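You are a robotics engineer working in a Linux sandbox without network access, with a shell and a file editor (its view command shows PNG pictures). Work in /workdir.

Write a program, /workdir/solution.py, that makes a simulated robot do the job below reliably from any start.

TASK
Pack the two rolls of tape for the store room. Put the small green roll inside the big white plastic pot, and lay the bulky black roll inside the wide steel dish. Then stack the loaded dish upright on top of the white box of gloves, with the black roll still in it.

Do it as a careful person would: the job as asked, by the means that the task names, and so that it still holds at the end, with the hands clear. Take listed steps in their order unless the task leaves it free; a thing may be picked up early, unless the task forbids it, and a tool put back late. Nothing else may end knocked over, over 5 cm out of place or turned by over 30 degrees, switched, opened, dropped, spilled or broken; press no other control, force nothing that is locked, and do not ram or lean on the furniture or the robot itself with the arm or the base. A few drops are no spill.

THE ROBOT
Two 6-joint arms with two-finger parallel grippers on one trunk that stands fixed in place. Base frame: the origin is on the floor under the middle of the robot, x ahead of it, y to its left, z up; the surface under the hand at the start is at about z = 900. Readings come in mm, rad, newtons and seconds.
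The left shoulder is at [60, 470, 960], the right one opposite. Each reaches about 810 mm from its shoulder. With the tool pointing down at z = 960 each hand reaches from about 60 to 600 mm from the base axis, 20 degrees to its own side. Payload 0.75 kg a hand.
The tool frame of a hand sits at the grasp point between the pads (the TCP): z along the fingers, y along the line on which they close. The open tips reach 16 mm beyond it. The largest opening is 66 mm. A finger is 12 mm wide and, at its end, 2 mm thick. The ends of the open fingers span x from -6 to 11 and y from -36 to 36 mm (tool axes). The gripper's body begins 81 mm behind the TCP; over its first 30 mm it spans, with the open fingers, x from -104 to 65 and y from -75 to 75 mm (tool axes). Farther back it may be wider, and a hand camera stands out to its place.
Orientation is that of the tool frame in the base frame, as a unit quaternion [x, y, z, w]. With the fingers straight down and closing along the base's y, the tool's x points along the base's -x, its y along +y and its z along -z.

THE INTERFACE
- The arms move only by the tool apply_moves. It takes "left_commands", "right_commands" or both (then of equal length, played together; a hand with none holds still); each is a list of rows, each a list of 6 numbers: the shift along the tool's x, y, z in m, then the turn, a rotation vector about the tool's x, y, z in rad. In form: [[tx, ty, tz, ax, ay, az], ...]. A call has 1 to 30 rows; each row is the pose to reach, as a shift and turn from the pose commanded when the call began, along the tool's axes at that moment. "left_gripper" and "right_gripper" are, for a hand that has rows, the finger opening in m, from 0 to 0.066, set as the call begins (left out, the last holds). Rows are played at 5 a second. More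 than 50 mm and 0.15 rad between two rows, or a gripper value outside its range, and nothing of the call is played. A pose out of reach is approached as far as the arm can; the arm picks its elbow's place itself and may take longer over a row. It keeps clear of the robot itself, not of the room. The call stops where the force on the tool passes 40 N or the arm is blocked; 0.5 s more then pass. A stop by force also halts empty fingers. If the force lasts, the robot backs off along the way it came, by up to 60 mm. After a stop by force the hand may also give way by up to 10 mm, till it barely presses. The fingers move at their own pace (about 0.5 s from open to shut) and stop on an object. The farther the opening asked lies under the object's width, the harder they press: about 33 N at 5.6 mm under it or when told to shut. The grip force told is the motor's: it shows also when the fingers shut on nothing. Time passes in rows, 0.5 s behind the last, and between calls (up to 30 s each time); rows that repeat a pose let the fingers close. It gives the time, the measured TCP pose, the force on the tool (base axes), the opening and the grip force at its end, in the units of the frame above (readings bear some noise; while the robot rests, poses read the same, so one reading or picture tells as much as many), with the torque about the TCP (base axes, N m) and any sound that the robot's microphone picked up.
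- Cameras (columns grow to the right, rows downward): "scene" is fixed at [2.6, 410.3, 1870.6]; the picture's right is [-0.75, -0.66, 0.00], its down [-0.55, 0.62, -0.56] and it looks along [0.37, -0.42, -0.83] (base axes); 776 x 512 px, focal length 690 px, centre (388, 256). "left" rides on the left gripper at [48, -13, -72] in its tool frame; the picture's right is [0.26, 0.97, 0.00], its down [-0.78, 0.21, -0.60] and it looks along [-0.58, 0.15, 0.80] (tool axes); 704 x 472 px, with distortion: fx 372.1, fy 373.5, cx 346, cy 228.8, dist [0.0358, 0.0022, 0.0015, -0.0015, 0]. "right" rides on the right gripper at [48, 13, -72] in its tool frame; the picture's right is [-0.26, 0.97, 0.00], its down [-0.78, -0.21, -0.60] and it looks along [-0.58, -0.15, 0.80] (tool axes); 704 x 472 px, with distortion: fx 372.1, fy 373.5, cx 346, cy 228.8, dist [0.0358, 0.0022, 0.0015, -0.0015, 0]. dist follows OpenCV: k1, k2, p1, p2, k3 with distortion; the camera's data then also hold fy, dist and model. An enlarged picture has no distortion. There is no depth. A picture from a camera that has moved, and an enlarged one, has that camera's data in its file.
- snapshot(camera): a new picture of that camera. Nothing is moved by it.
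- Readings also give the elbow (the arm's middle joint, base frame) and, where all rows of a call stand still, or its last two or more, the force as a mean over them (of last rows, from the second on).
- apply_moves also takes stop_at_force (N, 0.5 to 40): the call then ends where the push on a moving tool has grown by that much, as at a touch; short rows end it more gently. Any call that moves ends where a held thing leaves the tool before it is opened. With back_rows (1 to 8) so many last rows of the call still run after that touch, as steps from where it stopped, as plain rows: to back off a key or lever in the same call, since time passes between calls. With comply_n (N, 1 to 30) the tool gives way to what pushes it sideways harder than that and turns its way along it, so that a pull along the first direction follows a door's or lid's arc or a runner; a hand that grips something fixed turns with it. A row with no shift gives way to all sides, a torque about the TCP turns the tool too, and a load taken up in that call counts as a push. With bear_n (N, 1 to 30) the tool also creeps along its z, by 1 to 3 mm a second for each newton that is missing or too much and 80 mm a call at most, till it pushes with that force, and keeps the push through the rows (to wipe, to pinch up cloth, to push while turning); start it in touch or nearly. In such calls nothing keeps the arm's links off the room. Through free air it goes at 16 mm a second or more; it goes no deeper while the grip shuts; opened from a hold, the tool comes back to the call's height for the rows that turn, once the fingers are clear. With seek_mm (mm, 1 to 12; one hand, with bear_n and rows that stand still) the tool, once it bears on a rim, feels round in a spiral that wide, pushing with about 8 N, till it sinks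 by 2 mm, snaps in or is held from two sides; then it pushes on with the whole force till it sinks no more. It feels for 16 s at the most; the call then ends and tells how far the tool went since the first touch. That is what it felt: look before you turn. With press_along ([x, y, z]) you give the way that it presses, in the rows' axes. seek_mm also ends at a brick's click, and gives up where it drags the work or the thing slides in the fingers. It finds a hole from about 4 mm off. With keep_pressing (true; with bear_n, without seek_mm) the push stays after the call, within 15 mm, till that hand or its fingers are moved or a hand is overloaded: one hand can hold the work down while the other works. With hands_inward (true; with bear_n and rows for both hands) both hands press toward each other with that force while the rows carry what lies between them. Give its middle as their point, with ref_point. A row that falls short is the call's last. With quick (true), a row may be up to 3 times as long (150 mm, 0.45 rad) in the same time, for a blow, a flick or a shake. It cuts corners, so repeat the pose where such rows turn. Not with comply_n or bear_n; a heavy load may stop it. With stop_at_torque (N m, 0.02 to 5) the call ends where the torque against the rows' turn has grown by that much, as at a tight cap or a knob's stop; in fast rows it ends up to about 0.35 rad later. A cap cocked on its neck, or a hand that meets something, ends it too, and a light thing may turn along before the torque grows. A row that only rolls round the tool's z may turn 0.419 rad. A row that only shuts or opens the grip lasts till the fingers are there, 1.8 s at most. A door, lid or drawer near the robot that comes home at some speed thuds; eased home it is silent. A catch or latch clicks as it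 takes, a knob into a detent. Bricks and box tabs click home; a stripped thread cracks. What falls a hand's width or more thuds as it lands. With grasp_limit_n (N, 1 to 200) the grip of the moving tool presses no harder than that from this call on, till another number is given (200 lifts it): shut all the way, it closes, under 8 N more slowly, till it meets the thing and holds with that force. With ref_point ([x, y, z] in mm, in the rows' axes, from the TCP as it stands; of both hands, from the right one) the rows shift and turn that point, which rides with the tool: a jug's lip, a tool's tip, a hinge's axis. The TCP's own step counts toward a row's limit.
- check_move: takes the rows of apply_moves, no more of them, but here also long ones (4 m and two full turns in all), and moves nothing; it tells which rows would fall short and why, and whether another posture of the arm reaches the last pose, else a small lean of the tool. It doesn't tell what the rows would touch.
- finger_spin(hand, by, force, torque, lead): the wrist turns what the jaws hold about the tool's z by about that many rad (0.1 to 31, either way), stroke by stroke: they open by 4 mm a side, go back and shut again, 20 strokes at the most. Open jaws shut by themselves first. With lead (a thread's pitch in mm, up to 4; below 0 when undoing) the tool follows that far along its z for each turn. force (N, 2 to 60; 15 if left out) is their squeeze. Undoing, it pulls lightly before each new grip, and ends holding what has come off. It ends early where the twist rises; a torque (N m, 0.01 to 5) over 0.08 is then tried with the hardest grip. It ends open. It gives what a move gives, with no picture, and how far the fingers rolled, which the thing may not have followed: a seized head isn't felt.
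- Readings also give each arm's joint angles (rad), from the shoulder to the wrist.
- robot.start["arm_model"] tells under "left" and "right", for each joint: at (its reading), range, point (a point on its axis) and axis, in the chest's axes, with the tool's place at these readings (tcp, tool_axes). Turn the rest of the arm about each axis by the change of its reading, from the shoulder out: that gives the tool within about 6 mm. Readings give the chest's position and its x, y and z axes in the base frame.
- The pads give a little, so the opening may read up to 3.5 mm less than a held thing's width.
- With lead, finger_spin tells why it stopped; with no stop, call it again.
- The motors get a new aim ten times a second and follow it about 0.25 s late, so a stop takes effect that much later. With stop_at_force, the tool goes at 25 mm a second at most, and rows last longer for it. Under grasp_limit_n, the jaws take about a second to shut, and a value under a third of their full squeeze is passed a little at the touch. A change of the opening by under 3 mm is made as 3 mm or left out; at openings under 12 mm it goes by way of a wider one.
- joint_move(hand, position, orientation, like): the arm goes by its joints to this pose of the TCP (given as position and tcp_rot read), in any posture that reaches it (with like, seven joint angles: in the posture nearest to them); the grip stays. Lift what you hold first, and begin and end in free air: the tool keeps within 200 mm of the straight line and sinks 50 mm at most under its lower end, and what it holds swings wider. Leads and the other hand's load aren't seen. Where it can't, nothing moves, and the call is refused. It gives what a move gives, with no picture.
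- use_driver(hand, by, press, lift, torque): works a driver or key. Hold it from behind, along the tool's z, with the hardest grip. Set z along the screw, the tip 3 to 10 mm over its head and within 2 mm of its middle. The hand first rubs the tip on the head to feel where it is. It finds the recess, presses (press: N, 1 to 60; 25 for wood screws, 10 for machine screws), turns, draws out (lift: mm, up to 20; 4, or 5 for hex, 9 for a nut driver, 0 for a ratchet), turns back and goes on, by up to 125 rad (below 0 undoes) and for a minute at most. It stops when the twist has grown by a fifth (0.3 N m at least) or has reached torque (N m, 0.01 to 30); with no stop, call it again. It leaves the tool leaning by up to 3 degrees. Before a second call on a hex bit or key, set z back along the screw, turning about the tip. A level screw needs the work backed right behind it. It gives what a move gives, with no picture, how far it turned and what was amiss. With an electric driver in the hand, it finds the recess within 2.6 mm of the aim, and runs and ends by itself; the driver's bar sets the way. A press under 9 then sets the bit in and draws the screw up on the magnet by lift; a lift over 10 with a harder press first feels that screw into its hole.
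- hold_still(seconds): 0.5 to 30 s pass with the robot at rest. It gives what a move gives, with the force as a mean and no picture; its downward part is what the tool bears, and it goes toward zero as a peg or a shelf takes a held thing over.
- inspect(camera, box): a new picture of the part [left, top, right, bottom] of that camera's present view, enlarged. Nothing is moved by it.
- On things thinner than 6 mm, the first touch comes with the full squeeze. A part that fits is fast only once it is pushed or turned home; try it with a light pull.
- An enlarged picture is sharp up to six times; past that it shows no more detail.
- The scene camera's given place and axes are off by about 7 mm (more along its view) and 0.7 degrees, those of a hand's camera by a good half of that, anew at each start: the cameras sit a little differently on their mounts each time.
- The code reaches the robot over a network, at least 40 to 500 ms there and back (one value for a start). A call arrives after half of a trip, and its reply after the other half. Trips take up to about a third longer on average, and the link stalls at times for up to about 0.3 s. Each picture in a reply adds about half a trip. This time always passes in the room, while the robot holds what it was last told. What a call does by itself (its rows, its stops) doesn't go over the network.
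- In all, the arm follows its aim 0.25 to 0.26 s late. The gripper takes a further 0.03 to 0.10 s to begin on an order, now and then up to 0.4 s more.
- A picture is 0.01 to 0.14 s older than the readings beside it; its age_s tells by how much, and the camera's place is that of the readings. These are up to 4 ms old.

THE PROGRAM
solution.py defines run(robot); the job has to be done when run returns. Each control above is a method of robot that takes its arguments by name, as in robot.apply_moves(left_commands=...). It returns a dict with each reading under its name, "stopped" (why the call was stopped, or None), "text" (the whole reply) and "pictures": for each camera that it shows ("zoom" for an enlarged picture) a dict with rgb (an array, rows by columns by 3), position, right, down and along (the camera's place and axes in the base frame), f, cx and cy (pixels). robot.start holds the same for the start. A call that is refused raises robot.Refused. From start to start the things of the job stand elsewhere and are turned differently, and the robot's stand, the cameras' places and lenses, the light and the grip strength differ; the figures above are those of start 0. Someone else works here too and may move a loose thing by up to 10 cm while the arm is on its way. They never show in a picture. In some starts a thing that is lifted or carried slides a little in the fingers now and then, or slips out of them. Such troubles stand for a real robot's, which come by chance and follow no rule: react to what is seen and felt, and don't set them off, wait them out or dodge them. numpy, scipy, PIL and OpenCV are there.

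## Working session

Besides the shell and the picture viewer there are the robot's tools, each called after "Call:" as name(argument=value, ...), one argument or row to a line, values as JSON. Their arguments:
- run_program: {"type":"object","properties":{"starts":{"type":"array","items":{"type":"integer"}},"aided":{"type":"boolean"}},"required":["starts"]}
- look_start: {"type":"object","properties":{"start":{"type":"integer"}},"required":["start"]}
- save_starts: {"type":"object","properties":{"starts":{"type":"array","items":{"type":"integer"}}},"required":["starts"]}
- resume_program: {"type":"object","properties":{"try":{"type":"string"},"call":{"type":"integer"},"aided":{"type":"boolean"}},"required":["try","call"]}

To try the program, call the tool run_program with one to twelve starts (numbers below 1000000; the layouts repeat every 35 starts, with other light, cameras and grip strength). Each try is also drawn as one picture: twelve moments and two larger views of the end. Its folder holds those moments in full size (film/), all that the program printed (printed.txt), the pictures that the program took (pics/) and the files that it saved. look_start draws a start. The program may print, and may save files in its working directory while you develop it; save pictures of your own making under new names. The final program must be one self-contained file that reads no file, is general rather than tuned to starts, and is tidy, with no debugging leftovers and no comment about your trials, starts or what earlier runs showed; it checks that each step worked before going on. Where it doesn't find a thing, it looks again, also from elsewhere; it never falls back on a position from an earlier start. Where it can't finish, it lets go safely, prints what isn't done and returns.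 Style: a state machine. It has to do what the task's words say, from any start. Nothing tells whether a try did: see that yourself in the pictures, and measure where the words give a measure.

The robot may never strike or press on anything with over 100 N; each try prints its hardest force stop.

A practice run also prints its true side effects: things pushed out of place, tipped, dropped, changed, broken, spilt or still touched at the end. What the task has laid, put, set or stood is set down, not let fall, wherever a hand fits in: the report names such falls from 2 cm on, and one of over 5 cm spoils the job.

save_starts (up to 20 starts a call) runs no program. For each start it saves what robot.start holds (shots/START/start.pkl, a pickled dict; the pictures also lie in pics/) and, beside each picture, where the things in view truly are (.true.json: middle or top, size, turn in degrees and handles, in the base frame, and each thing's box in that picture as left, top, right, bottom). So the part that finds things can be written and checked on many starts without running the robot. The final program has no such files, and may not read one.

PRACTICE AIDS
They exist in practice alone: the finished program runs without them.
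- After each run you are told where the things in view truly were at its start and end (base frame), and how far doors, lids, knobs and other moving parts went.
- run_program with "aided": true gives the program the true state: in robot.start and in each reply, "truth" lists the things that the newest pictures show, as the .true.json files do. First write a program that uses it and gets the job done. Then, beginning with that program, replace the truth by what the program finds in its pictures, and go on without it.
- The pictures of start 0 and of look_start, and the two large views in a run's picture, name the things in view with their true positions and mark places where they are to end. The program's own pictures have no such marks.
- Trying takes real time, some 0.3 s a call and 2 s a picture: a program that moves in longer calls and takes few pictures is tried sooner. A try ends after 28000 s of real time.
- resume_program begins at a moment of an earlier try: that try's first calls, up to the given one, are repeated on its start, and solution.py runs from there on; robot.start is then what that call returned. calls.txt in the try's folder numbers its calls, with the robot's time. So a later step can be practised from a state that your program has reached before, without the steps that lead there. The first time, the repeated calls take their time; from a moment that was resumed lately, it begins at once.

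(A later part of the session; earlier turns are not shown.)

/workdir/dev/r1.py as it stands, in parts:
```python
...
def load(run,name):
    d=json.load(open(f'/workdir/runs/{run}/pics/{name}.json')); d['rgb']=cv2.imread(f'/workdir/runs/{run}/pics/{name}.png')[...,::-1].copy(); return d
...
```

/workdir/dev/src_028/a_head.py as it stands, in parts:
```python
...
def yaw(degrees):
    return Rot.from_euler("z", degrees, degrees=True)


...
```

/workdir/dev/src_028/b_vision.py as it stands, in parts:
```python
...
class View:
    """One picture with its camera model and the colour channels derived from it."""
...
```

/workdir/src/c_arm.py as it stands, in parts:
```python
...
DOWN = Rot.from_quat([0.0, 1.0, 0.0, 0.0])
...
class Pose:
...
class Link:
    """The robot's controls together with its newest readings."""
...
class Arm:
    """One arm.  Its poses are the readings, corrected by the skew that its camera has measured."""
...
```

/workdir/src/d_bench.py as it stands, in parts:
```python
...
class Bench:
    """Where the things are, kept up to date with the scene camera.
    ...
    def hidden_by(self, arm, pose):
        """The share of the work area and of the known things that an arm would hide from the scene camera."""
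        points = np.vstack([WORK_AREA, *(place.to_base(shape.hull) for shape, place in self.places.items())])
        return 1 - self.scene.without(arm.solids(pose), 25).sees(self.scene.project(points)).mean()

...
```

View /workdir/view/a.png

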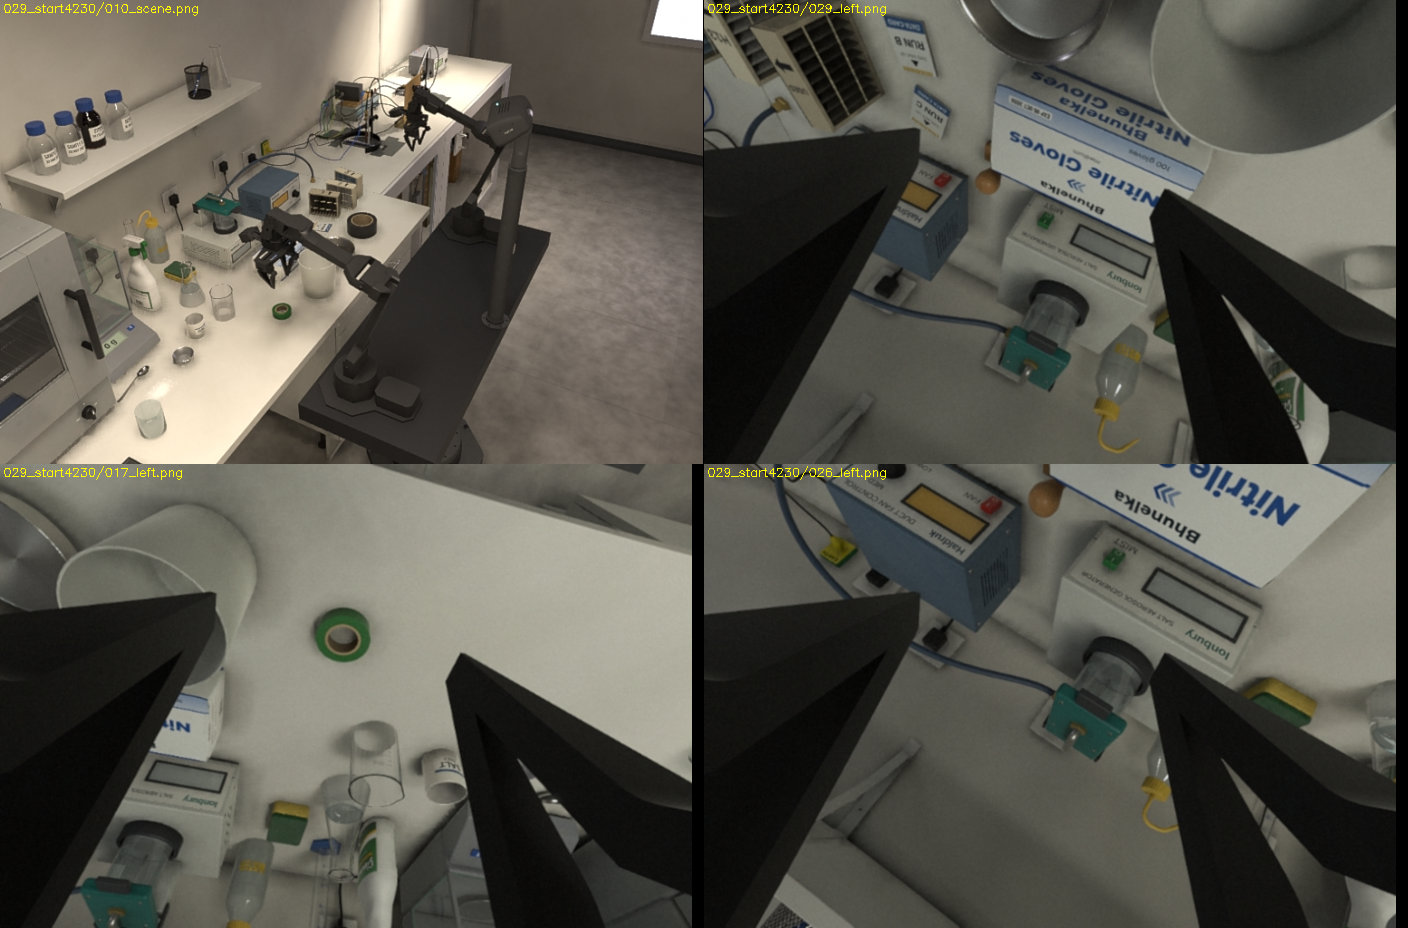

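```bash
cd /workdir && cat src/c_arm.py; cat dev/l1.py; cat dev/inj_black.py; ls shots | tr '\n' ' '
```

```text
# -------------------------------------------------------------------------------------- arms

DOWN = Rot.from_quat([0.0, 1.0, 0.0, 0.0])
CRUISE_Z = BENCH_Z + 190
FRICTION = 6.0
ROWS_IN_A_CALL = 24
TIP = np.array([3.4, 0.0, 16.0])
RAIL = np.array([(x, y, -73) for x in (-20, 20) for y in (-75, -38, 0, 38, 75)], float)
CAMERA_BLOCK = np.array([(x, y, -71) for x in (42, 63) for y in (-28, 28)], float)
HOUSING = np.array([(x, y, z) for x in (-104, -62) for y in (-24, 24) for z in (-94, -135)], float)
BODY = np.vstack([RAIL, CAMERA_BLOCK, HOUSING, ring(50, -130)[::3], ring(50, -200)[::3]])


def hand_points(gap):
    """Points on the outside of the hand, in the tool frame."""
    levels = [(3, 3, 16), (8, 13, -8), (15, 23, -30), (22, 28, -50)]
    return np.vstack([BODY, [finger_point(side, gap, s * x, y, z)
                             for x, y, z in levels for side in (-1, 1) for s in (-1, 1)]])


def rod(a, b, radius):
    ball = radius * unit(np.array([p for p in product((-1.0, 0.0, 1.0), repeat=3) if any(p)]))
    return np.vstack([a + ball, b + ball])


@dataclass(frozen=True)
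class Pose:
    position: np.ndarray
    rotation: Rot

    def moved(self, shift):
        return Pose(self.position + shift, self.rotation)

    def raised_to(self, height):
        return self.moved(UP * max(height - self.position[2], 0))

    def turn_to(self, other):
        return np.degrees((other.rotation * self.rotation.inv()).magnitude())

    def steps_to(self, other, count):
        turn = (other.rotation * self.rotation.inv()).as_rotvec()
        return [Pose(self.position + t * (other.position - self.position), Rot.from_rotvec(t * turn) * self.rotation)
                for t in np.linspace(0, 1, count + 1)[1:]]

    def to_base(self, points):
        return self.rotation.apply(points) + self.position

    def to_tool(self, points):
        return self.rotation.inv().apply(points - self.position)

    def place_in_tool(self, place):
        return Place(self.to_tool(place.foot), self.rotation.inv().apply(place.up))

    def place_in_base(self, place):
        return Place(self.to_base(place.foot), self.rotation.apply(place.up))


class Link:
    """The robot's controls together with its newest readings."""

    def __init__(self, robot):
        self.robot = robot
        self.readings = robot.start

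    def call(self, control, **arguments):
        try:
            reply = getattr(self.robot, control)(**arguments)
        except self.robot.Refused as refusal:
            raise Trouble(f"{control} was refused: {refusal}") from refusal
        if "left_position" in reply:
            self.readings = reply
        return reply


class Arm:
    """One arm.  Its poses are the readings, corrected by the skew that its camera has measured."""

    def __init__(self, link, name):
        self.link, self.name = link, name
        self.side = 1 if name == "left" else -1
        start = link.robot.start
        model = start["arm_model"][name]
        shoulder, elbow, wrist = (np.array(model["point"][k]) for k in (1, 3, 5))
        self.shoulder = shoulder + start["chest position"]
        self.upper, self.fore = np.linalg.norm(elbow - shoulder), np.linalg.norm(wrist - elbow)
        self.hand = np.linalg.norm(model["tcp"] - wrist)
        self.camera = HandCamera(self.side)
        self.camera.calibrate(start["pictures"][name])
        self.skew, self.levelled = Rot.identity(), False
        self.aim = self._read_rotation()

    def _read(self, what):
        return np.array(self.link.readings[f"{self.name}_{what}"], float)

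    def _read_rotation(self):
        return Rot.from_quat(self._read("tcp_rot"))

    @property
    def pose(self):
        return Pose(self._read("position"), self.skew * self._read_rotation())

    @property
    def gap(self):
        return float(self._read("finger_gap"))

    def view(self):
        picture = self.link.call("snapshot", camera=self.name)["pictures"][self.name]
        return self.camera.view(picture, self.pose.position, self.pose.rotation, self.gap)

    def find(self, view, shape, near, span):
        """The best fit of a thing in a view of the hand's camera, whose tilt and height are not quite known."""
        here, fits = self.pose.position, []
        tilts = [Rot.from_rotvec((3 if self.levelled else 4.5) * s, degrees=True) for s in SPOKES[::12]]

        def merit(fit):
            upright = fit.swung(turn_onto(fit.up, UP), here)
            return fit.quality - 0.01 * np.clip(abs(upright.foot[2] - near.foot[2]) - 3, 0, 15)

        for rise, tilt in product((0, -8, 8), [Rot.identity(), *tilts]):
            guess = near.moved(rise * UP).swung(tilt, here)
            fit = locate(view, shape, guess, span, 12.0, 5.0, near.turn + np.array(shape.turn_play))
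            if fit:
                fits += [fit, refine(view, shape, refine(view, shape, fit, 12.0, 5.0, reach=10.0), 12.0, 5.0)]
                if max(map(merit, fits)) > 0.85:
                    break
        return max(fits, key=merit, default=None)

    def level_by(self, up):
        """Correct the skew by a direction just seen that is known to be upward; gives the correction."""
        turn = turn_onto(up, UP)
        self.skew, self.levelled = turn * self.skew, True
        return turn

    def posture(self, pose):
        """Shoulder-to-wrist distance, bend of the wrist, roll of the hand, elbow and wrist for a pose."""
        _, across, axis = (self.skew.as_matrix().T @ pose.rotation.as_matrix()).T
        wrist = pose.position - self.hand * axis
        distance = np.linalg.norm(wrist - self.shoulder)
        line = (wrist - self.shoulder) / distance
        run = min((distance ** 2 + self.upper ** 2 - self.fore ** 2) / (2 * distance), self.upper)
        elbow = self.shoulder + run * line + np.sqrt(self.upper ** 2 - run ** 2) * unit(UP - line[2] * line)
        hinge = unit(np.cross(wrist - elbow, axis))
        roll = np.degrees(np.arctan2(np.cross(hinge, across) @ axis, hinge @ across))
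        return distance, angle_between(wrist - elbow, axis), roll, elbow, wrist

    def roll(self, pose):
        return self.posture(pose)[2]

    def solids(self, pose):
        """Convex pieces that cover the arm in a pose."""
        *_, elbow, wrist = self.posture(pose)
        return [rod(self.shoulder, elbow, 50), rod(elbow, wrist, 55), rod(wrist, pose.to_base(-110 * UP), 50),
                pose.to_base(np.vstack([HOUSING, RAIL - 25 * UP, RAIL])),
                pose.to_base(np.vstack([CAMERA_BLOCK, CAMERA_BLOCK - 35 * UP])),
                pose.to_base(np.vstack(finger_solids(self.gap)))]

    def slack(self, pose, most_roll=168.0):
        """How far a pose lies inside the arm's limits: 25 is ample, and below 0 it is outside.

        The elbow has to stay well bent, since friction reads as a great force along a stretched arm.
        """
        distance, bend, roll, _, _ = self.posture(pose)
        return min(0.35 * (self.upper + self.fore - 10 - distance), distance - 170,
                   3 * (123 - bend), 3 * (bend - 15), 3 * (most_roll - abs(roll)))

    def leaned(self, rotation, towards, degrees):
        """A rotation of the hand, with the fingers tipped away from the shoulder and towards a point."""
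        return Rot.from_rotvec(unit(np.cross(towards - self.shoulder, UP)) * degrees, degrees=True) * rotation

    def within_reach(self, pose):
        """The pose, with the hand leaning as far as it takes to reach it."""
        best, most = pose, -np.inf
        for lean in range(0, 61, 3):
            trial = Pose(pose.position, self.leaned(pose.rotation, pose.position, lean))
            slack = self.slack(trial, most_roll=np.inf)
            if slack > most:
                best, most = trial, slack
            if most > 20:
                break
        return best

    def between(self, a, b, count, lean):
        """Poses from a to b on a straight line, with the hand rolling the way that its joint allows.

        A hand that may lean keeps the direction of its lean as it rolls.  Any other turns about the
        vertical, so that its load stays level.
        """
        tips, turns = [], []
        for pose in (a, b):
            tip = turn_onto(-UP, pose.rotation.apply(UP))
            turn = bearing((tip.inv() * pose.rotation).apply([-1.0, 0, 0]))
            natural = bearing(pose.position - self.shoulder) - self.roll(pose)
            turns.append(natural + (turn - natural + 180) % 360 - 180)
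            tips.append((tip if lean else yaw(-turn) * tip * yaw(turn)).as_rotvec())
        poses = []
        for t in np.linspace(0, 1, count + 1)[1:]:
            tip, turn = Rot.from_rotvec((1 - t) * tips[0] + t * tips[1]), yaw((1 - t) * turns[0] + t * turns[1])
            poses.append(Pose((1 - t) * a.position + t * b.position, (tip * turn if lean else turn * tip) * DOWN))
        return poses

    def line(self, a, b, step, turn_step, lean):
        """Poses from a to b, no more than a step and a turn apart."""
        turn = sum(p.turn_to(q) for p, q in pairwise([a] + self.between(a, b, 4, lean)))
        count = 1 + int(max(np.linalg.norm(b.position - a.position) / step, turn / turn_step))
        poses = self.between(a, b, count, lean)
        if lean:
            poses = [self.within_reach(p) for p in poses[:-1]] + [b]
        return [pose for p, q in pairwise([a] + poses) for pose in p.steps_to(q, 1 + int(p.turn_to(q) / turn_step))]

    def play(self, poses, gap=None):
        """Send poses as rows, each as a change from the pose now read, which makes up for the soft joints."""
        here = self.pose
        for first in range(0, len(poses), ROWS_IN_A_CALL):
            chunk = poses[first:first + ROWS_IN_A_CALL]
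            turns = [self.skew.inv() * p.rotation * here.rotation.inv() * self.skew for p in chunk]
            rows = [[*(self.aim.inv().apply(p.position - here.position) / 1000),
                     *self.aim.inv().apply(turn.as_rotvec())] for p, turn in zip(chunk, turns)]
            arguments = {f"{self.name}_commands": [[float(v) for v in row] for row in rows]}
            if gap is not None:
                arguments[f"{self.name}_gripper"] = min(gap, OPEN) / 1000
            stopped = self.link.call("apply_moves", **arguments)["stopped"]
            self.aim, here = turns[-1] * self.aim, chunk[-1]
            if stopped or (self.aim * self._read_rotation().inv()).magnitude() > np.radians(5):
                self.aim = self._read_rotation()
            if stopped:
                raise Trouble(f"the {self.name} arm was stopped: {stopped}")

    def move(self, *targets, step=30.0, turn_step=7.0, gap=None, lean=False):
        poses = [self.pose]
        for target in targets:
            poses += self.line(poses[-1], target, step, turn_step, lean)
        self.play(poses[1:] + poses[-1:], gap)

    def travel(self, goal):
        """Take the empty hand to a pose, above all that stands on the bench, and open it."""
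        if self.pose.position[2] < CRUISE_Z - 20:
            self.move(self.within_reach(self.pose.raised_to(CRUISE_Z)), step=18.0, lean=True)
        self.move(self.within_reach(goal.raised_to(CRUISE_Z)), step=35.0, gap=OPEN, lean=True)
        if goal.position[2] < CRUISE_Z:
            self.move(goal, step=15.0, lean=True)

    def settle(self, target):
        for _ in range(4):
            if np.linalg.norm(self.pose.position - target.position) < 1.5:
                break
            self.move(target, step=4.0, turn_step=2.0)

    def feel_way(self, poses, back, weight=0.0):
        """Go through poses that lead against the direction back; tells whether a touch has ended that.

        Friction shows as force too and may stall the hand for a moment.  So a touch is a push far
        beyond the usual one, or a lesser push that holds the hand back twice over.
        """
        pushes = [FRICTION - weight]
        for pose in poses:
            usual = max(np.median(pushes), pushes[0])
            for _ in range(2):
                self.move(pose, step=5.0, turn_step=2.0)
                push, lag = self._read("ft_force") @ back, (self.pose.position - pose.position) @ back
                if push > usual + 10:
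                    return True
                if push < usual + 3 or lag < 1.5:
                    break
            else:
                return True
            pushes.append(push)
        return False

    def set_gap(self, gap):
        self.play([self.pose] * 6, gap)
import glob,pickle,sys,numpy as np
exec(''.join(open(f).read() for f in sorted(glob.glob('/workdir/src/[a-f]_*.py'))))
np.set_printoptions(suppress=True,precision=2,linewidth=200)
class R: pass
r=R(); r.start=pickle.load(open('/workdir/shots/0/start.pkl','rb'))
link=Link(r); arms=[Arm(link,n) for n in ('left','right')]
print('U,F,hand',arms[0].upper,arms[0].fore,arms[0].hand)
def cover(poses,label):
    views=[a.camera.view(r.start['pictures'][a.name],p.position,p.rotation,66) for a,p in poses]
    print(label,[int(a.slack(p)) for a,p in poses][:len(poses)//2],[int(angle_between(p.rotation.apply(UP),-UP)) for a,p in poses][:len(poses)//2])
    for sh in (POT,BOX,DISH,GREEN):
        M=[]
        for x in range(260,681,60):
            row=[]
            for y in range(-480,481,80):
                pl=Place(np.array([x,y,900.]),UP,90.); best=0
                for v in views:
                    pts=pl.to_base(np.vstack([e.points for e in visible_edges(v,sh,pl)]))
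                    if angle_between(pl.foot-v.origin,-UP)<50: best=max(best,v.sees(v.project(pts)).mean())
                row.append(best)
            M.append(row)
        M=np.array(M); print(' ',sh.name,'min by x',M.min(1),'share>.6',(M>.6).mean().round(2))
def mk(L,z): return [(a,a.within_reach(Pose(np.array([x,y*a.side,z],float),DOWN))) for a in arms for x,y in L]
cover(mk([(x,y) for y in (260,60,430) for x in (340,480)],1200),'old')
cover(mk([(x,y) for y in (330,150) for x in (220,330,440)],1200),'a')
cover(mk([(x,y) for y in (380,200) for x in (220,330,440,540)],1200),'b')
cover(mk([(x,y) for y in (400,200) for x in (210,350,490)],1230),'c')
cover(mk([(x,y) for y in (420,280,140) for x in (210,350,490)],1200),'d')

_oi=Job.__init__
def _init(self,robot):
    _oi(self,robot); self.done.add(self.errands[0])
Job.__init__=_init
_oc=Job.check
def _chk(self):
    r=_oc(self); return State.FINISH if r is State.SURVEY else r
Job.check=_chk
0 1 10 11 12 13 14 15 16 17 18 19 2 20 21 22 23 24 25 26 27 28 29 3 30 31 32 33 34 4 5 6 7 8 9 
```

```bash
cd /workdir && cat dev/trace.py; head -30 runs/028_start4230/trace.txt | cut -c1-200
```

```text
# ---- development tracing
import sys as _sys
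np.set_printoptions(suppress=True,precision=1,linewidth=200)
_NAMES={'beaker':'beaker','green roll':'insulating tape','pot':'waste water pot','black roll':'duct tape','dish':'steel parts dish','box of gloves':'box of nitrile gloves'}
_S={'n':0,'truth':{}}
def _fmt(p): return 'None' if not p else '%s tilt%.1f q%.2f o%.2f s%.2f'%(p.foot,p.tilt,p.quality,p.outline,p.seen)
def _wrap(cls,name,before=None,after=None):
    f=getattr(cls,name)
    def g(self,*a,**k):
        if before: before(self,*a,**k)
        r=f(self,*a,**k)
        if after: after(self,r,*a,**k)
        return r
    setattr(cls,name,g)
def _call(self,r,control,**k):
    _S['n']+=1
    for t in r.get('truth',[]) or []: _S['truth'][t['name']]=t
    for h in ('left','right'):
        if h+'_commands' in k:
            e=np.degrees(r[h+'_joint angles'][3]); f=np.linalg.norm(r[h+'_ft_force']); _S.setdefault(h,[]).append((e,f))
            if e<45 or f>32: print('   [%d] elbow %.0f F %.0f'%(_S['n'],e,f))
    if r.get('stopped'): print('   STOP',r['stopped'])
    for l in r['text'].splitlines():
        if 'sound' in l.lower() or 'thud' in l.lower(): print('   SOUND',l[:150])
_wrap(Link,'call',after=_call)
def _tr(shape):
    t=_S['truth'].get(_NAMES[shape.name])
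    return '' if not t else ' TRUE %s z%s t%s'%(t['centre'][:2],t['foot_top_z'][0],t['tilt'])
for _st in State:
    if _st is not State.END:
        _wrap(Job,_st.name.lower(),before=lambda s,_st=_st:print('[%d] t%.0f %s %s %s'%(_S['n'],s.link.readings['t'],_st.name,s.errand.thing.name,s.arm.name),replace(s.stance,held=None) if _st.name in('CARRY','SET_DOWN') else ''))
Stance.__repr__=lambda s:'Stance(azimuth=%d, side=%d, pitch=%d)'%(s.azimuth,s.side,s.pitch)
_wrap(Arm,'find',after=lambda s,r,v,sh,near,span:print('   [%d] hand'%_S['n'],sh.name,_fmt(r),'near',near.foot,_tr(sh)))
_wrap(Bench,'_note',before=lambda s,sh,f:print('   scene',sh.name,_fmt(f),_tr(sh)) if (sh not in s.in_scene or apart(f.foot,s.in_scene[sh].foot)>6) else None)
_wrap(Bench,'_search',after=lambda s,r,robot,sh,known:print('   [%d] search'%_S['n'],sh.name,'none') if r is None else None)
_wrap(Bench,'map_glass',after=lambda s,r,v:print('   glass',s.glass,_S['truth'].get('beaker',{}).get('centre')))
_wrap(Planner,'picking',after=lambda s,r,e:print('   plan %.0f'%r[0],r[1]) if _sys._getframe(2).f_code.co_name=='pick' else None)
_wrap(Bench,'pair',after=lambda s,r,sh,p:print('   shift',s.shift))
_ofit=Bench._fit
def _fit(self,view,robot,shape,near,span):
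    r=_ofit(self,view,robot,shape,near,span)
    if view is not self.scene and (not r or r.quality<.72): print('   [%d] zoom'%_S['n'],shape.name,_fmt(r))
    return r
Bench._fit=_fit
_oloc=locate
def locate(view,shape,near,span,*a):
    r=_oloc(view,shape,near,span,*a)
    if 0:
        import pickle; pickle.dump(dict(rgb=view.rgb.astype(np.uint8),usable=view.usable.astype(bool),origin=view.origin,axes=view.axes,focal=view.focal,centre=view.centre,dist=view.dist,white=view.white,name=shape.name,foot=near.foot,turn=near.turn),open('confirm%d.pkl'%_S['n'],'wb'))
    if shape is not BEAKER and a[:2] in ((4.0,1.0),(1.0,0.5),(8.0,4.0)): print('   [%d] confirm'%_S['n'],shape.name,_fmt(r),'aim',near.foot,span,_tr(shape))
    return r
_ofeel=Arm.feel_way
def _feel(self,poses,back,limit=0.0):
    log=[];mv=self.move;last=[0]
    def m(p,**k):
        last[0]=p;mv(p,**k);log.append('%.0f:%.1f/%.0f'%(p.position[2],(self.pose.position-p.position)@back,self._read('ft_force')@back))
        if limit>4 and 'truth' in self.link.robot.start:
            self.link.call('snapshot',camera='scene'); t=_S['truth'][_NAMES['dish']]; log[-1]+='(%d,t%d)'%(t['centre'][2]-21,t['tilt'])
    self.move=m
    try: r=_ofeel(self,poses,back,limit)
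    finally: del self.move
    print('   feel',r,' '.join(log),'xy',(self.pose.position-last[0].position)[:2]);return r
Arm.feel_way=_feel
_wrap(Arm,'set_gap',after=lambda s,r,g:print('   gap %.1f grip %.0f'%(s.gap,s._read('grip_force')),s.pose.position))
def _hold(self):
    if 'truth' in self.link.robot.start: self.link.call('snapshot',camera='scene')
    print('   hold gap %.1f'%self.arm.gap,self.arm.pose.position,_tr(self.errand.thing),_tr(self.errand.target))
_wrap(Job,'require_hold',before=_hold)
_oref=refine
def refine(view,shape,start,h,t,*a,**k):
    r=_oref(view,shape,start,h,t,*a,**k)
    if (h,t)==(8.0,10.0): _S.setdefault('hf',[]).append(r)
    if _sys._getframe(1).f_code.co_name=='last_look': print('   [%d] last'%_S['n'],shape.name,_fmt(r),'d',r.foot-start.foot)
    return r
_wrap(Planner,'glance',after=lambda s,r,e,st,l,v,sh:print('   glance',r.position-e.pose(s.arm,s.bench.places[e.target],st,e.hover).position))
_osh=Job.see_hold
def _sh(self):
    b=self.arm.pose.place_in_base(self.stance.held); o=self.stance.held; _S['hf']=[]; _osh(self)
    if _S['hf']:
        f=max(_S['hf'],key=lambda f:f.outline)
        print('   [%d] held'%_S['n'],_fmt(f),'turn %.1f'%angle_between(f.up,b.up),'d',f.foot-b.foot,'USED' if o is not self.stance.held else '',_tr(BLACK))
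Job.see_hold=_sh
_wrap(Job,'set_down',before=lambda s:print('   tip %.1f %.1f'%tuple(s.errand._tip(s.arm,s.bench.places[DISH],s.stance,h) for h in (66,0))) if s.errand.thing is BLACK else None)
_orun=run
def run(robot):
    import io,contextlib
    buf=io.StringIO()
    try:
        with contextlib.redirect_stdout(buf): _orun(robot)
    finally:
        for h in ('left','right'):
            if h in _S:
                a=np.array(_S[h]); buf.write('  %s: min elbow %.0f maxF %.0f F*sin p90 %.1f max %.1f\n'%(h,a[:,0].min(),a[:,1].max(),*np.percentile(a[:,1]*np.sin(np.radians(a[:,0]/2)),[90,100])))
        open('trace.txt','w').write(buf.getvalue())
        print('\n'.join(l for l in buf.getvalue().splitlines() if l[:1] not in ' ['))
[0] t0 SURVEY green roll left 
   scene black roll [ 378.8 -183.3  900. ] tilt0.0 q0.88 o0.88 s0.94 
   [4] zoom dish [ 580.3 -260.1  900. ] tilt0.0 q0.37 o0.37 s1.00
   [5] zoom dish [382.2  17.8 900. ] tilt0.0 q0.66 o0.81 s0.35
   [6] zoom dish [ 573.8 -397.4  900. ] tilt0.0 q0.39 o0.39 s1.00
   scene dish [382.2  17.8 900. ] tilt0.0 q0.66 o0.81 s0.35 
   scene box of gloves [527.1 124.2 900. ] tilt0.0 q0.78 o0.78 s0.75 
   [8] zoom pot [707.2 167.6 900. ] tilt0.0 q0.20 o0.20 s1.00
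   [8] search pot none
   [8] search green roll none
   glass [[537.5 449.3  37.  995. ]] None
[8] t4 SEARCH green roll left 
   [10] hand green roll [380.8 362.7 894.9] tilt1.0 q0.96 o0.96 s1.00 near [378. 360. 900.] 
   [10] hand pot [343.1 198.8 897.5] tilt1.2 q0.90 o0.90 s0.36 near [343. 200. 900.] 
   [10] hand pot [576.9 177.7 877.4] tilt10.3 q0.42 o0.42 s0.90 near [575. 200. 900.] 
   [10] hand pot [747.1 159.4 891.7] tilt2.4 q0.42 o0.42 s1.00 near [739. 164. 900.] 
   [12] hand pot [752.3 160.6 885.8] tilt5.5 q0.44 o0.44 s1.00 near [724. 164. 900.] 
   [12] hand pot [652.4 -74.  877.7] tilt3.6 q0.53 o0.62 s0.15 near [632. -57. 900.] 
   [12] hand pot [559.  191.8 908.9] tilt3.3 q0.48 o0.48 s0.37 near [566. 200. 900.] 
   [14] hand pot [564.1 -65.4 869.4] tilt5.6 q0.42 o0.42 s1.00 near [602. -80. 900.] 
   [14] hand pot [349.1  65.7 897.7] tilt13.1 q0.69 o0.69 s0.36 near [334.  39. 900.] 
   [14] hand pot [ 633.1 -454.4  862.3] tilt4.4 q0.45 o0.45 s0.77 near [ 673. -500.  900.] 
   [16] hand pot [596.7  92.6 911.6] tilt8.4 q0.48 o0.48 s0.52 near [596. 107. 900.] 
   [16] hand pot [705.3 147.5 903. ] tilt1.4 q0.45 o0.49 s0.50 near [706. 131. 900.] 
   [16] hand pot [624.1 -78.  897.1] tilt2.3 q0.42 o0.46 s0.40 near [626. -77. 900.] 
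   [18] hand pot [579.8 629.1 902. ] tilt7.9 q0.40 o0.40 s0.51 near [593. 611. 900.] 
   [18] hand pot [728.1 419.7 892.6] tilt6.5 q0.37 o0.37 s1.00 near [715. 426. 900.] 
   [18] hand pot [824.  189.4 934.1] tilt7.6 q0.59 o0.59 s0.23 near [766. 226. 900.] 
   [20] hand pot [606.3 596.9 897.7] tilt5.0 q0.33 o0.33 s0.94 near [599. 605. 900.] 
   [20] hand pot [551.9 230.3 921.4] tilt8.6 q0.55 o0.55 s0.24 near [575. 238. 900.] 
```

```bash
cd /workdir && cat > dev/park1.py <<'EOF'
import glob,pickle,sys,json,numpy as np
exec(''.join(open(f).read() for f in sorted(glob.glob('/workdir/src/[a-f]_*.py'))))
np.set_printoptions(suppress=True,precision=2,linewidth=200)
class R: pass
r=R(); r.start=pickle.load(open('/workdir/shots/0/start.pkl','rb'))
print(np.degrees(r.start['arm_model']['left']['range']))
link=Link(r); arms=[Arm(link,n) for n in ('left','right')]
bench=Bench(link,arms)
seen=set()
rows=[]
for f in sorted(glob.glob('/workdir/runs/0*_start*/pics/000_scene.json')):
    s=f.split('start')[1].split('/')[0]
    if s in seen: continue
    seen.add(s)
    j=json.load(open(f)); j['rgb']=cv2.imread(f[:-4]+'png')[...,::-1]
    bench.scene=View(j)
    out=[]
    for arm in arms:
        h=[]
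        for swing in (-30,0,40,80,110,140):
            t=yaw(arm.side*swing)
            h.append(bench.hidden_by(arm,Pose(arm.shoulder+t.apply([240.,0,200]),t*DOWN)))
        out.append(h)
    out=np.array(out)
    rows.append((out[:,1:4].min(1).max(),s,np.array(j['position']),out))
for m,s,p,out in sorted(rows,key=lambda r:-r[0])[:14]: print(s,p.round(),out[0],out[1])
print(len(rows))
EOF
python dev/park1.py; cat runs/029_start4230/pics/000_scene.json
```

```text
[[-175.  175.]
 [-104.   70.]
 [   0.    0.]
 [   2.  178.]
 [-175.  175.]
 [-105.  126.]
 [-175.  175.]]
4230 [-564. 1597. 2248.] [0.41 0.41 0.49 0.39 0.19 0.14] [0. 0. 0. 0. 0. 0.]
63 [ -47. -688. 1575.] [0.06 0.06 0.06 0.06 0.06 0.06] [0.6  0.56 0.48 0.28 0.19 0.22]
58 [-114.  630. 1612.] [0.47 0.43 0.35 0.26 0.24 0.25] [0.1 0.1 0.1 0.1 0.1 0.1]
53 [ -72. -651. 1609.] [0.08 0.08 0.08 0.08 0.08 0.08] [0.52 0.48 0.35 0.2  0.18 0.2 ]
4214 [-198.  541. 1660.] [0.35 0.27 0.22 0.2  0.2  0.2 ] [0.05 0.05 0.05 0.05 0.05 0.05]
1506 [-287.  473. 1601.] [0.27 0.19 0.22 0.26 0.25 0.22] [0.05 0.05 0.05 0.05 0.05 0.05]
3032 [-156. -883. 1865.] [0.01 0.01 0.01 0.01 0.01 0.01] [0.41 0.4  0.37 0.16 0.08 0.08]
62 [ 444.  160. 2044.] [0.2  0.16 0.15 0.15 0.15 0.15] [0.17 0.15 0.15 0.15 0.15 0.15]
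1304 [-213. -816. 1905.] [0.01 0.01 0.01 0.01 0.01 0.01] [0.34 0.35 0.29 0.15 0.08 0.09]
4208 [ -261. -1147.  2147.] [0. 0. 0. 0. 0. 0.] [0.36 0.35 0.34 0.15 0.05 0.06]
4211 [ 456.  214. 1979.] [0.19 0.15 0.14 0.14 0.14 0.14] [0.15 0.14 0.14 0.14 0.14 0.14]
57 [ -22.  456. 1818.] [0.32 0.2  0.12 0.12 0.12 0.12] [0.12 0.12 0.12 0.12 0.12 0.12]
4227 [ 312.   82. 2063.] [0.14 0.12 0.12 0.12 0.12 0.12] [0.16 0.12 0.12 0.12 0.12 0.12]
34 [  -2. -692. 1630.] [0.07 0.07 0.07 0.07 0.07 0.07] [0.61 0.55 0.34 0.11 0.1  0.13]
72
{"position": [-563.5, 1596.6, 2247.7], "right": [-0.8744, -0.4852, 0.0], "down": [-0.2707, 0.4878, -0.8299], "along": [0.4027, -0.7257, -0.5579], "f": 703.4, "cx": 388.0, "cy": 256.0, "age_s": 0.029}
```

```bash
cd /workdir && python - <<'EOF'
import glob,json,numpy as np
D={}
for s in range(35):
    f=glob.glob(f'shots/{s}/pics/*scene.true.json')+glob.glob(f'shots/{s}/*scene.true.json')
    j=json.load(open(f[0]))
    things=j if isinstance(j,list) else j.get('things',j)
    for t in things:
        D.setdefault(t['name'],[]).append(t['centre'][:2]+[t['foot_top_z'][1]])
for k,v in D.items():
    v=np.array(v); print('%-34s'%k,len(v),v.min(0),v.max(0))
EOF
for s in 4208 60 57 3035 12; do echo == $s; grep -E "held|tip|feel" runs/029_start$s/trace.txt | cut -c1-200; done
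```

```text
== 4208
   feel False 972:-0.4/8 963:1.1/7 944:-0.5/8 937:-0.0/7 xy [ 0.5 -0.8]
   [33] held [ 370.5 -302.   923.7] tilt1.2 q1.00 o1.00 s0.26 turn 1.7 d [-0.  -0.7  0.9]   TRUE [373.0, -305.0] z920.0 t2
   [39] held [ 312.8   61.4 1039.6] tilt17.7 q1.00 o1.00 s0.26 turn 1.8 d [ 0.3 -0.7  0.8]   TRUE [314.0, 52.0] z1012.0 t17
   tip 14.7 9.2
   feel True 1013:7.0/5 1002:-3.7/-3 993:-3.3/-8 986:0.2/-6 980:5.9/4 975:0.0/1 971:0.0/1 968:0.3/2 965:-2.1/3 962:-0.3/4 959:-0.5/9 956:2.3/7 956:1.8/11 xy [0.5 0.3]
== 60
   feel False 969:-0.2/7 960:0.6/6 941:-0.5/6 934:0.1/7 xy [ 1. -0.]
   [28] held [ 417.9 -262.   934.3] tilt1.5 q0.96 o0.96 s0.20 turn 1.4 d [ 0.1  3.3 -0.8]   TRUE [418.0, -266.0] z938.0 t1
   [33] held [ 430.8  -46.7 1000.3] tilt11.2 q0.45 o1.00 s0.21 turn 1.6 d [-0.7  0.1  1.5]   TRUE [429.0, -52.0] z992.0 t10
   tip 8.1 2.4
   feel True 1003:10.9/1 992:7.5/-8 982:3.6/1 976:-0.2/0 970:0.3/0 965:-0.6/1 960:-2.6/-5 957:0.2/0 954:2.4/4 951:-1.0/3 948:1.4/8 945:2.7/12 945:2.7/7 942:5.1/12 942:5.2/15 xy [-0.4 -0.1]
== 57
   feel False 967:6.3/5 958:2.8/7 939:3.2/8 932:-0.0/7 xy [ 0.  -0.4]
   [36] held [ 430.7 -357.3  917.6] tilt2.7 q0.89 o0.97 s0.20 turn 0.2 d [-0.3 -0.3  1. ]   TRUE [433.0, -356.0] z916.0 t2
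   [41] held [410.  -25.3 998.5] tilt10.4 q0.86 o0.93 s0.19 turn 0.2 d [-0.6 -0.4  0.9]   TRUE [406.0, -24.0] z987.0 t12
   tip 9.0 3.1
   feel True 997:7.8/-11 987:2.1/-5 978:2.9/5 972:-0.2/5 965:-4.8/-7 960:-0.5/-8 956:0.9/-4 953:3.3/2 950:-1.0/5 947:1.0/4 944:1.0/14 xy [-1.   0.2]
== 3035
   feel False 972:0.0/6 963:-0.3/7 944:1.4/7 937:0.0/7 xy [0.4 1.1]
   [36] held [ 422.5 -264.8  938.2] tilt0.3 q0.46 o0.77 s0.16 turn 1.2 d [ 2.5 -1.9 -2.1]   TRUE [420.0, -268.0] z937.0 t1
   [42] held [293.1 105.7 994.1] tilt13.5 q0.36 o0.60 s0.12 turn 3.4 d [ 1.9  1.4 -0.7]   TRUE [293.0, 96.0] z973.0 t13
   tip 8.9 3.4
   feel True 1002:1.2/-0 991:1.0/-1 982:1.4/4 976:-0.7/3 969:-3.3/-5 964:0.8/-1 960:3.8/7 957:6.5/8 957:5.3/12 xy [-0.5  2.1]
== 12
   feel False 970:2.6/7 961:0.6/8 942:0.2/8 935:-1.4/6 xy [-0.4  0.2]
   [38] held [ 391.5 -264.2  921.5] tilt2.8 q0.38 o0.63 s0.13 turn 0.4 d [-1.6 -0.6  1. ]   TRUE [396.0, -265.0] z916.0 t2
   [43] held [403.  -71.4 993.6] tilt1.6 q0.40 o0.67 s0.14 turn 2.2 d [-2.1 -2.6 -3.7]   TRUE [406.0, -67.0] z989.0 t4
   tip 1.1 0.0
   feel True 1001:3.6/4 991:7.3/5 982:-1.8/4 976:-1.3/5 970:-2.8/4 965:0.4/4 961:0.1/2 958:2.3/2 955:1.0/5 952:1.5/5 949:0.4/-2 946:3.1/10 946:2.1/19 xy [1.1 0.3]Traceback (most recent call last):
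  File "<stdin>", line 8, in <module>
KeyError: 'centre'
```

```bash
cd /workdir && ls shots/0 shots/0/pics; python - <<'EOF'
import glob,json,numpy as np
f=glob.glob('/workdir/shots/0/**/*scene.true.json',recursive=True)[0]
print(open(f).read()[:700])
EOF
```

```text
shots/0:
pics
start.pkl

shots/0/pics:
000_left.json
000_left.png
000_left.true.json
000_right.json
000_right.png
000_right.true.json
000_scene.json
000_scene.png
000_scene.true.json
{"time_s": 0.0, "things": [{"name": "insulating tape", "centre": [630.0, 272.0, 909.0], "size": [62.0, 62.0, 19.0], "yaw": -135.0, "tilt": 0, "foot_top_z": [900.0, 919.0], "box": [126, 301, 170, 342]}, {"name": "waste water pot", "centre": [354.0, 149.0, 965.0], "size": [124.0, 121.0, 130.0], "yaw": 116.0, "tilt": 0, "foot_top_z": [900.0, 1030.0], "box": [278, 298, 370, 412]}, {"name": "duct tape", "centre": [311.0, -222.0, 924.0], "size": [115.0, 115.0, 48.0], "yaw": -86.0, "tilt": 0, "foot_top_z": [900.0, 948.0], "box": [466, 198, 539, 270]}, {"name": "parts dish", "top": [390.0, -30.0, 914.0], "size": [94.0, 94.0], "yaw": -90.0}, {"name": "steel parts dish", "centre": [390.0, -30.0, 921.0
```

```bash
cd /workdir && python - <<'EOF'
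import glob,json,numpy as np
D={}
for s in range(35):
    f=glob.glob(f'shots/{s}/pics/*scene.true.json')
    for t in json.load(open(f[0]))['things']:
        if 'centre' in t: D.setdefault(t['name'],[]).append(t['centre'][:2]+[t['foot_top_z'][1]])
for k,v in D.items():
    v=np.array(v); print('%-34s'%k,len(v),v.min(0),v.max(0))
print(sorted([tuple(v[:2]) for v in D['insulating tape']]))
EOF
```

```text
insulating tape                    35 [388. 147. 919.] [655. 377. 919.]
waste water pot                    35 [ 276.   20. 1030.] [ 522.  314. 1030.]
duct tape                          35 [ 293. -448.  948.] [ 438. -153.  948.]
steel parts dish                   35 [ 298. -179.  942.] [426.  56. 942.]
box of nitrile gloves              35 [515. -57. 966.] [640. 130. 966.]
coarse filter                      32 [ 565. -555. 1000.] [ 665. -405. 1000.]
beaker                             33 [550. 200. 995.] [650. 450. 995.]
absolute filter                    32 [ 545. -460. 1000.] [ 645. -310. 1000.]
salt pot                           32 [570. 310. 960.] [670. 560. 960.]
weighing dish                      32 [530. 415. 923.] [630. 665. 923.]
clogged filter                     32 [ 570. -370. 1000.] [ 670. -220. 1000.]
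flask of salt water                6 [ 690.  390. 1045.] [ 690.  440. 1045.]
memory card                        23 [ 530. -380.  905.] [ 580. -180.  905.]
spare jar                          20 [430. 650. 979.] [530. 800. 979.]
stirring spoon                     12 [590. 560. 914.] [590. 710. 914.]
rubber stamp                       1 [ 630. -140.  978.] [ 630. -140.  978.]
ink pad                            1 [350. 800. 916.] [350. 800. 916.]
[(388.0, 360.0), (399.0, 147.0), (408.0, 299.0), (411.0, 249.0), (432.0, 294.0), (434.0, 250.0), (435.0, 306.0), (437.0, 273.0), (439.0, 377.0), (440.0, 314.0), (453.0, 320.0), (457.0, 373.0), (464.0, 148.0), (470.0, 308.0), (480.0, 319.0), (483.0, 333.0), (509.0, 252.0), (515.0, 291.0), (528.0, 178.0), (532.0, 198.0), (539.0, 259.0), (549.0, 147.0), (549.0, 310.0), (564.0, 261.0), (575.0, 187.0), (586.0, 192.0), (596.0, 307.0), (597.0, 234.0), (609.0, 161.0), (609.0, 269.0), (613.0, 255.0), (630.0, 272.0), (639.0, 170.0), (642.0, 291.0), (655.0, 202.0)]
```

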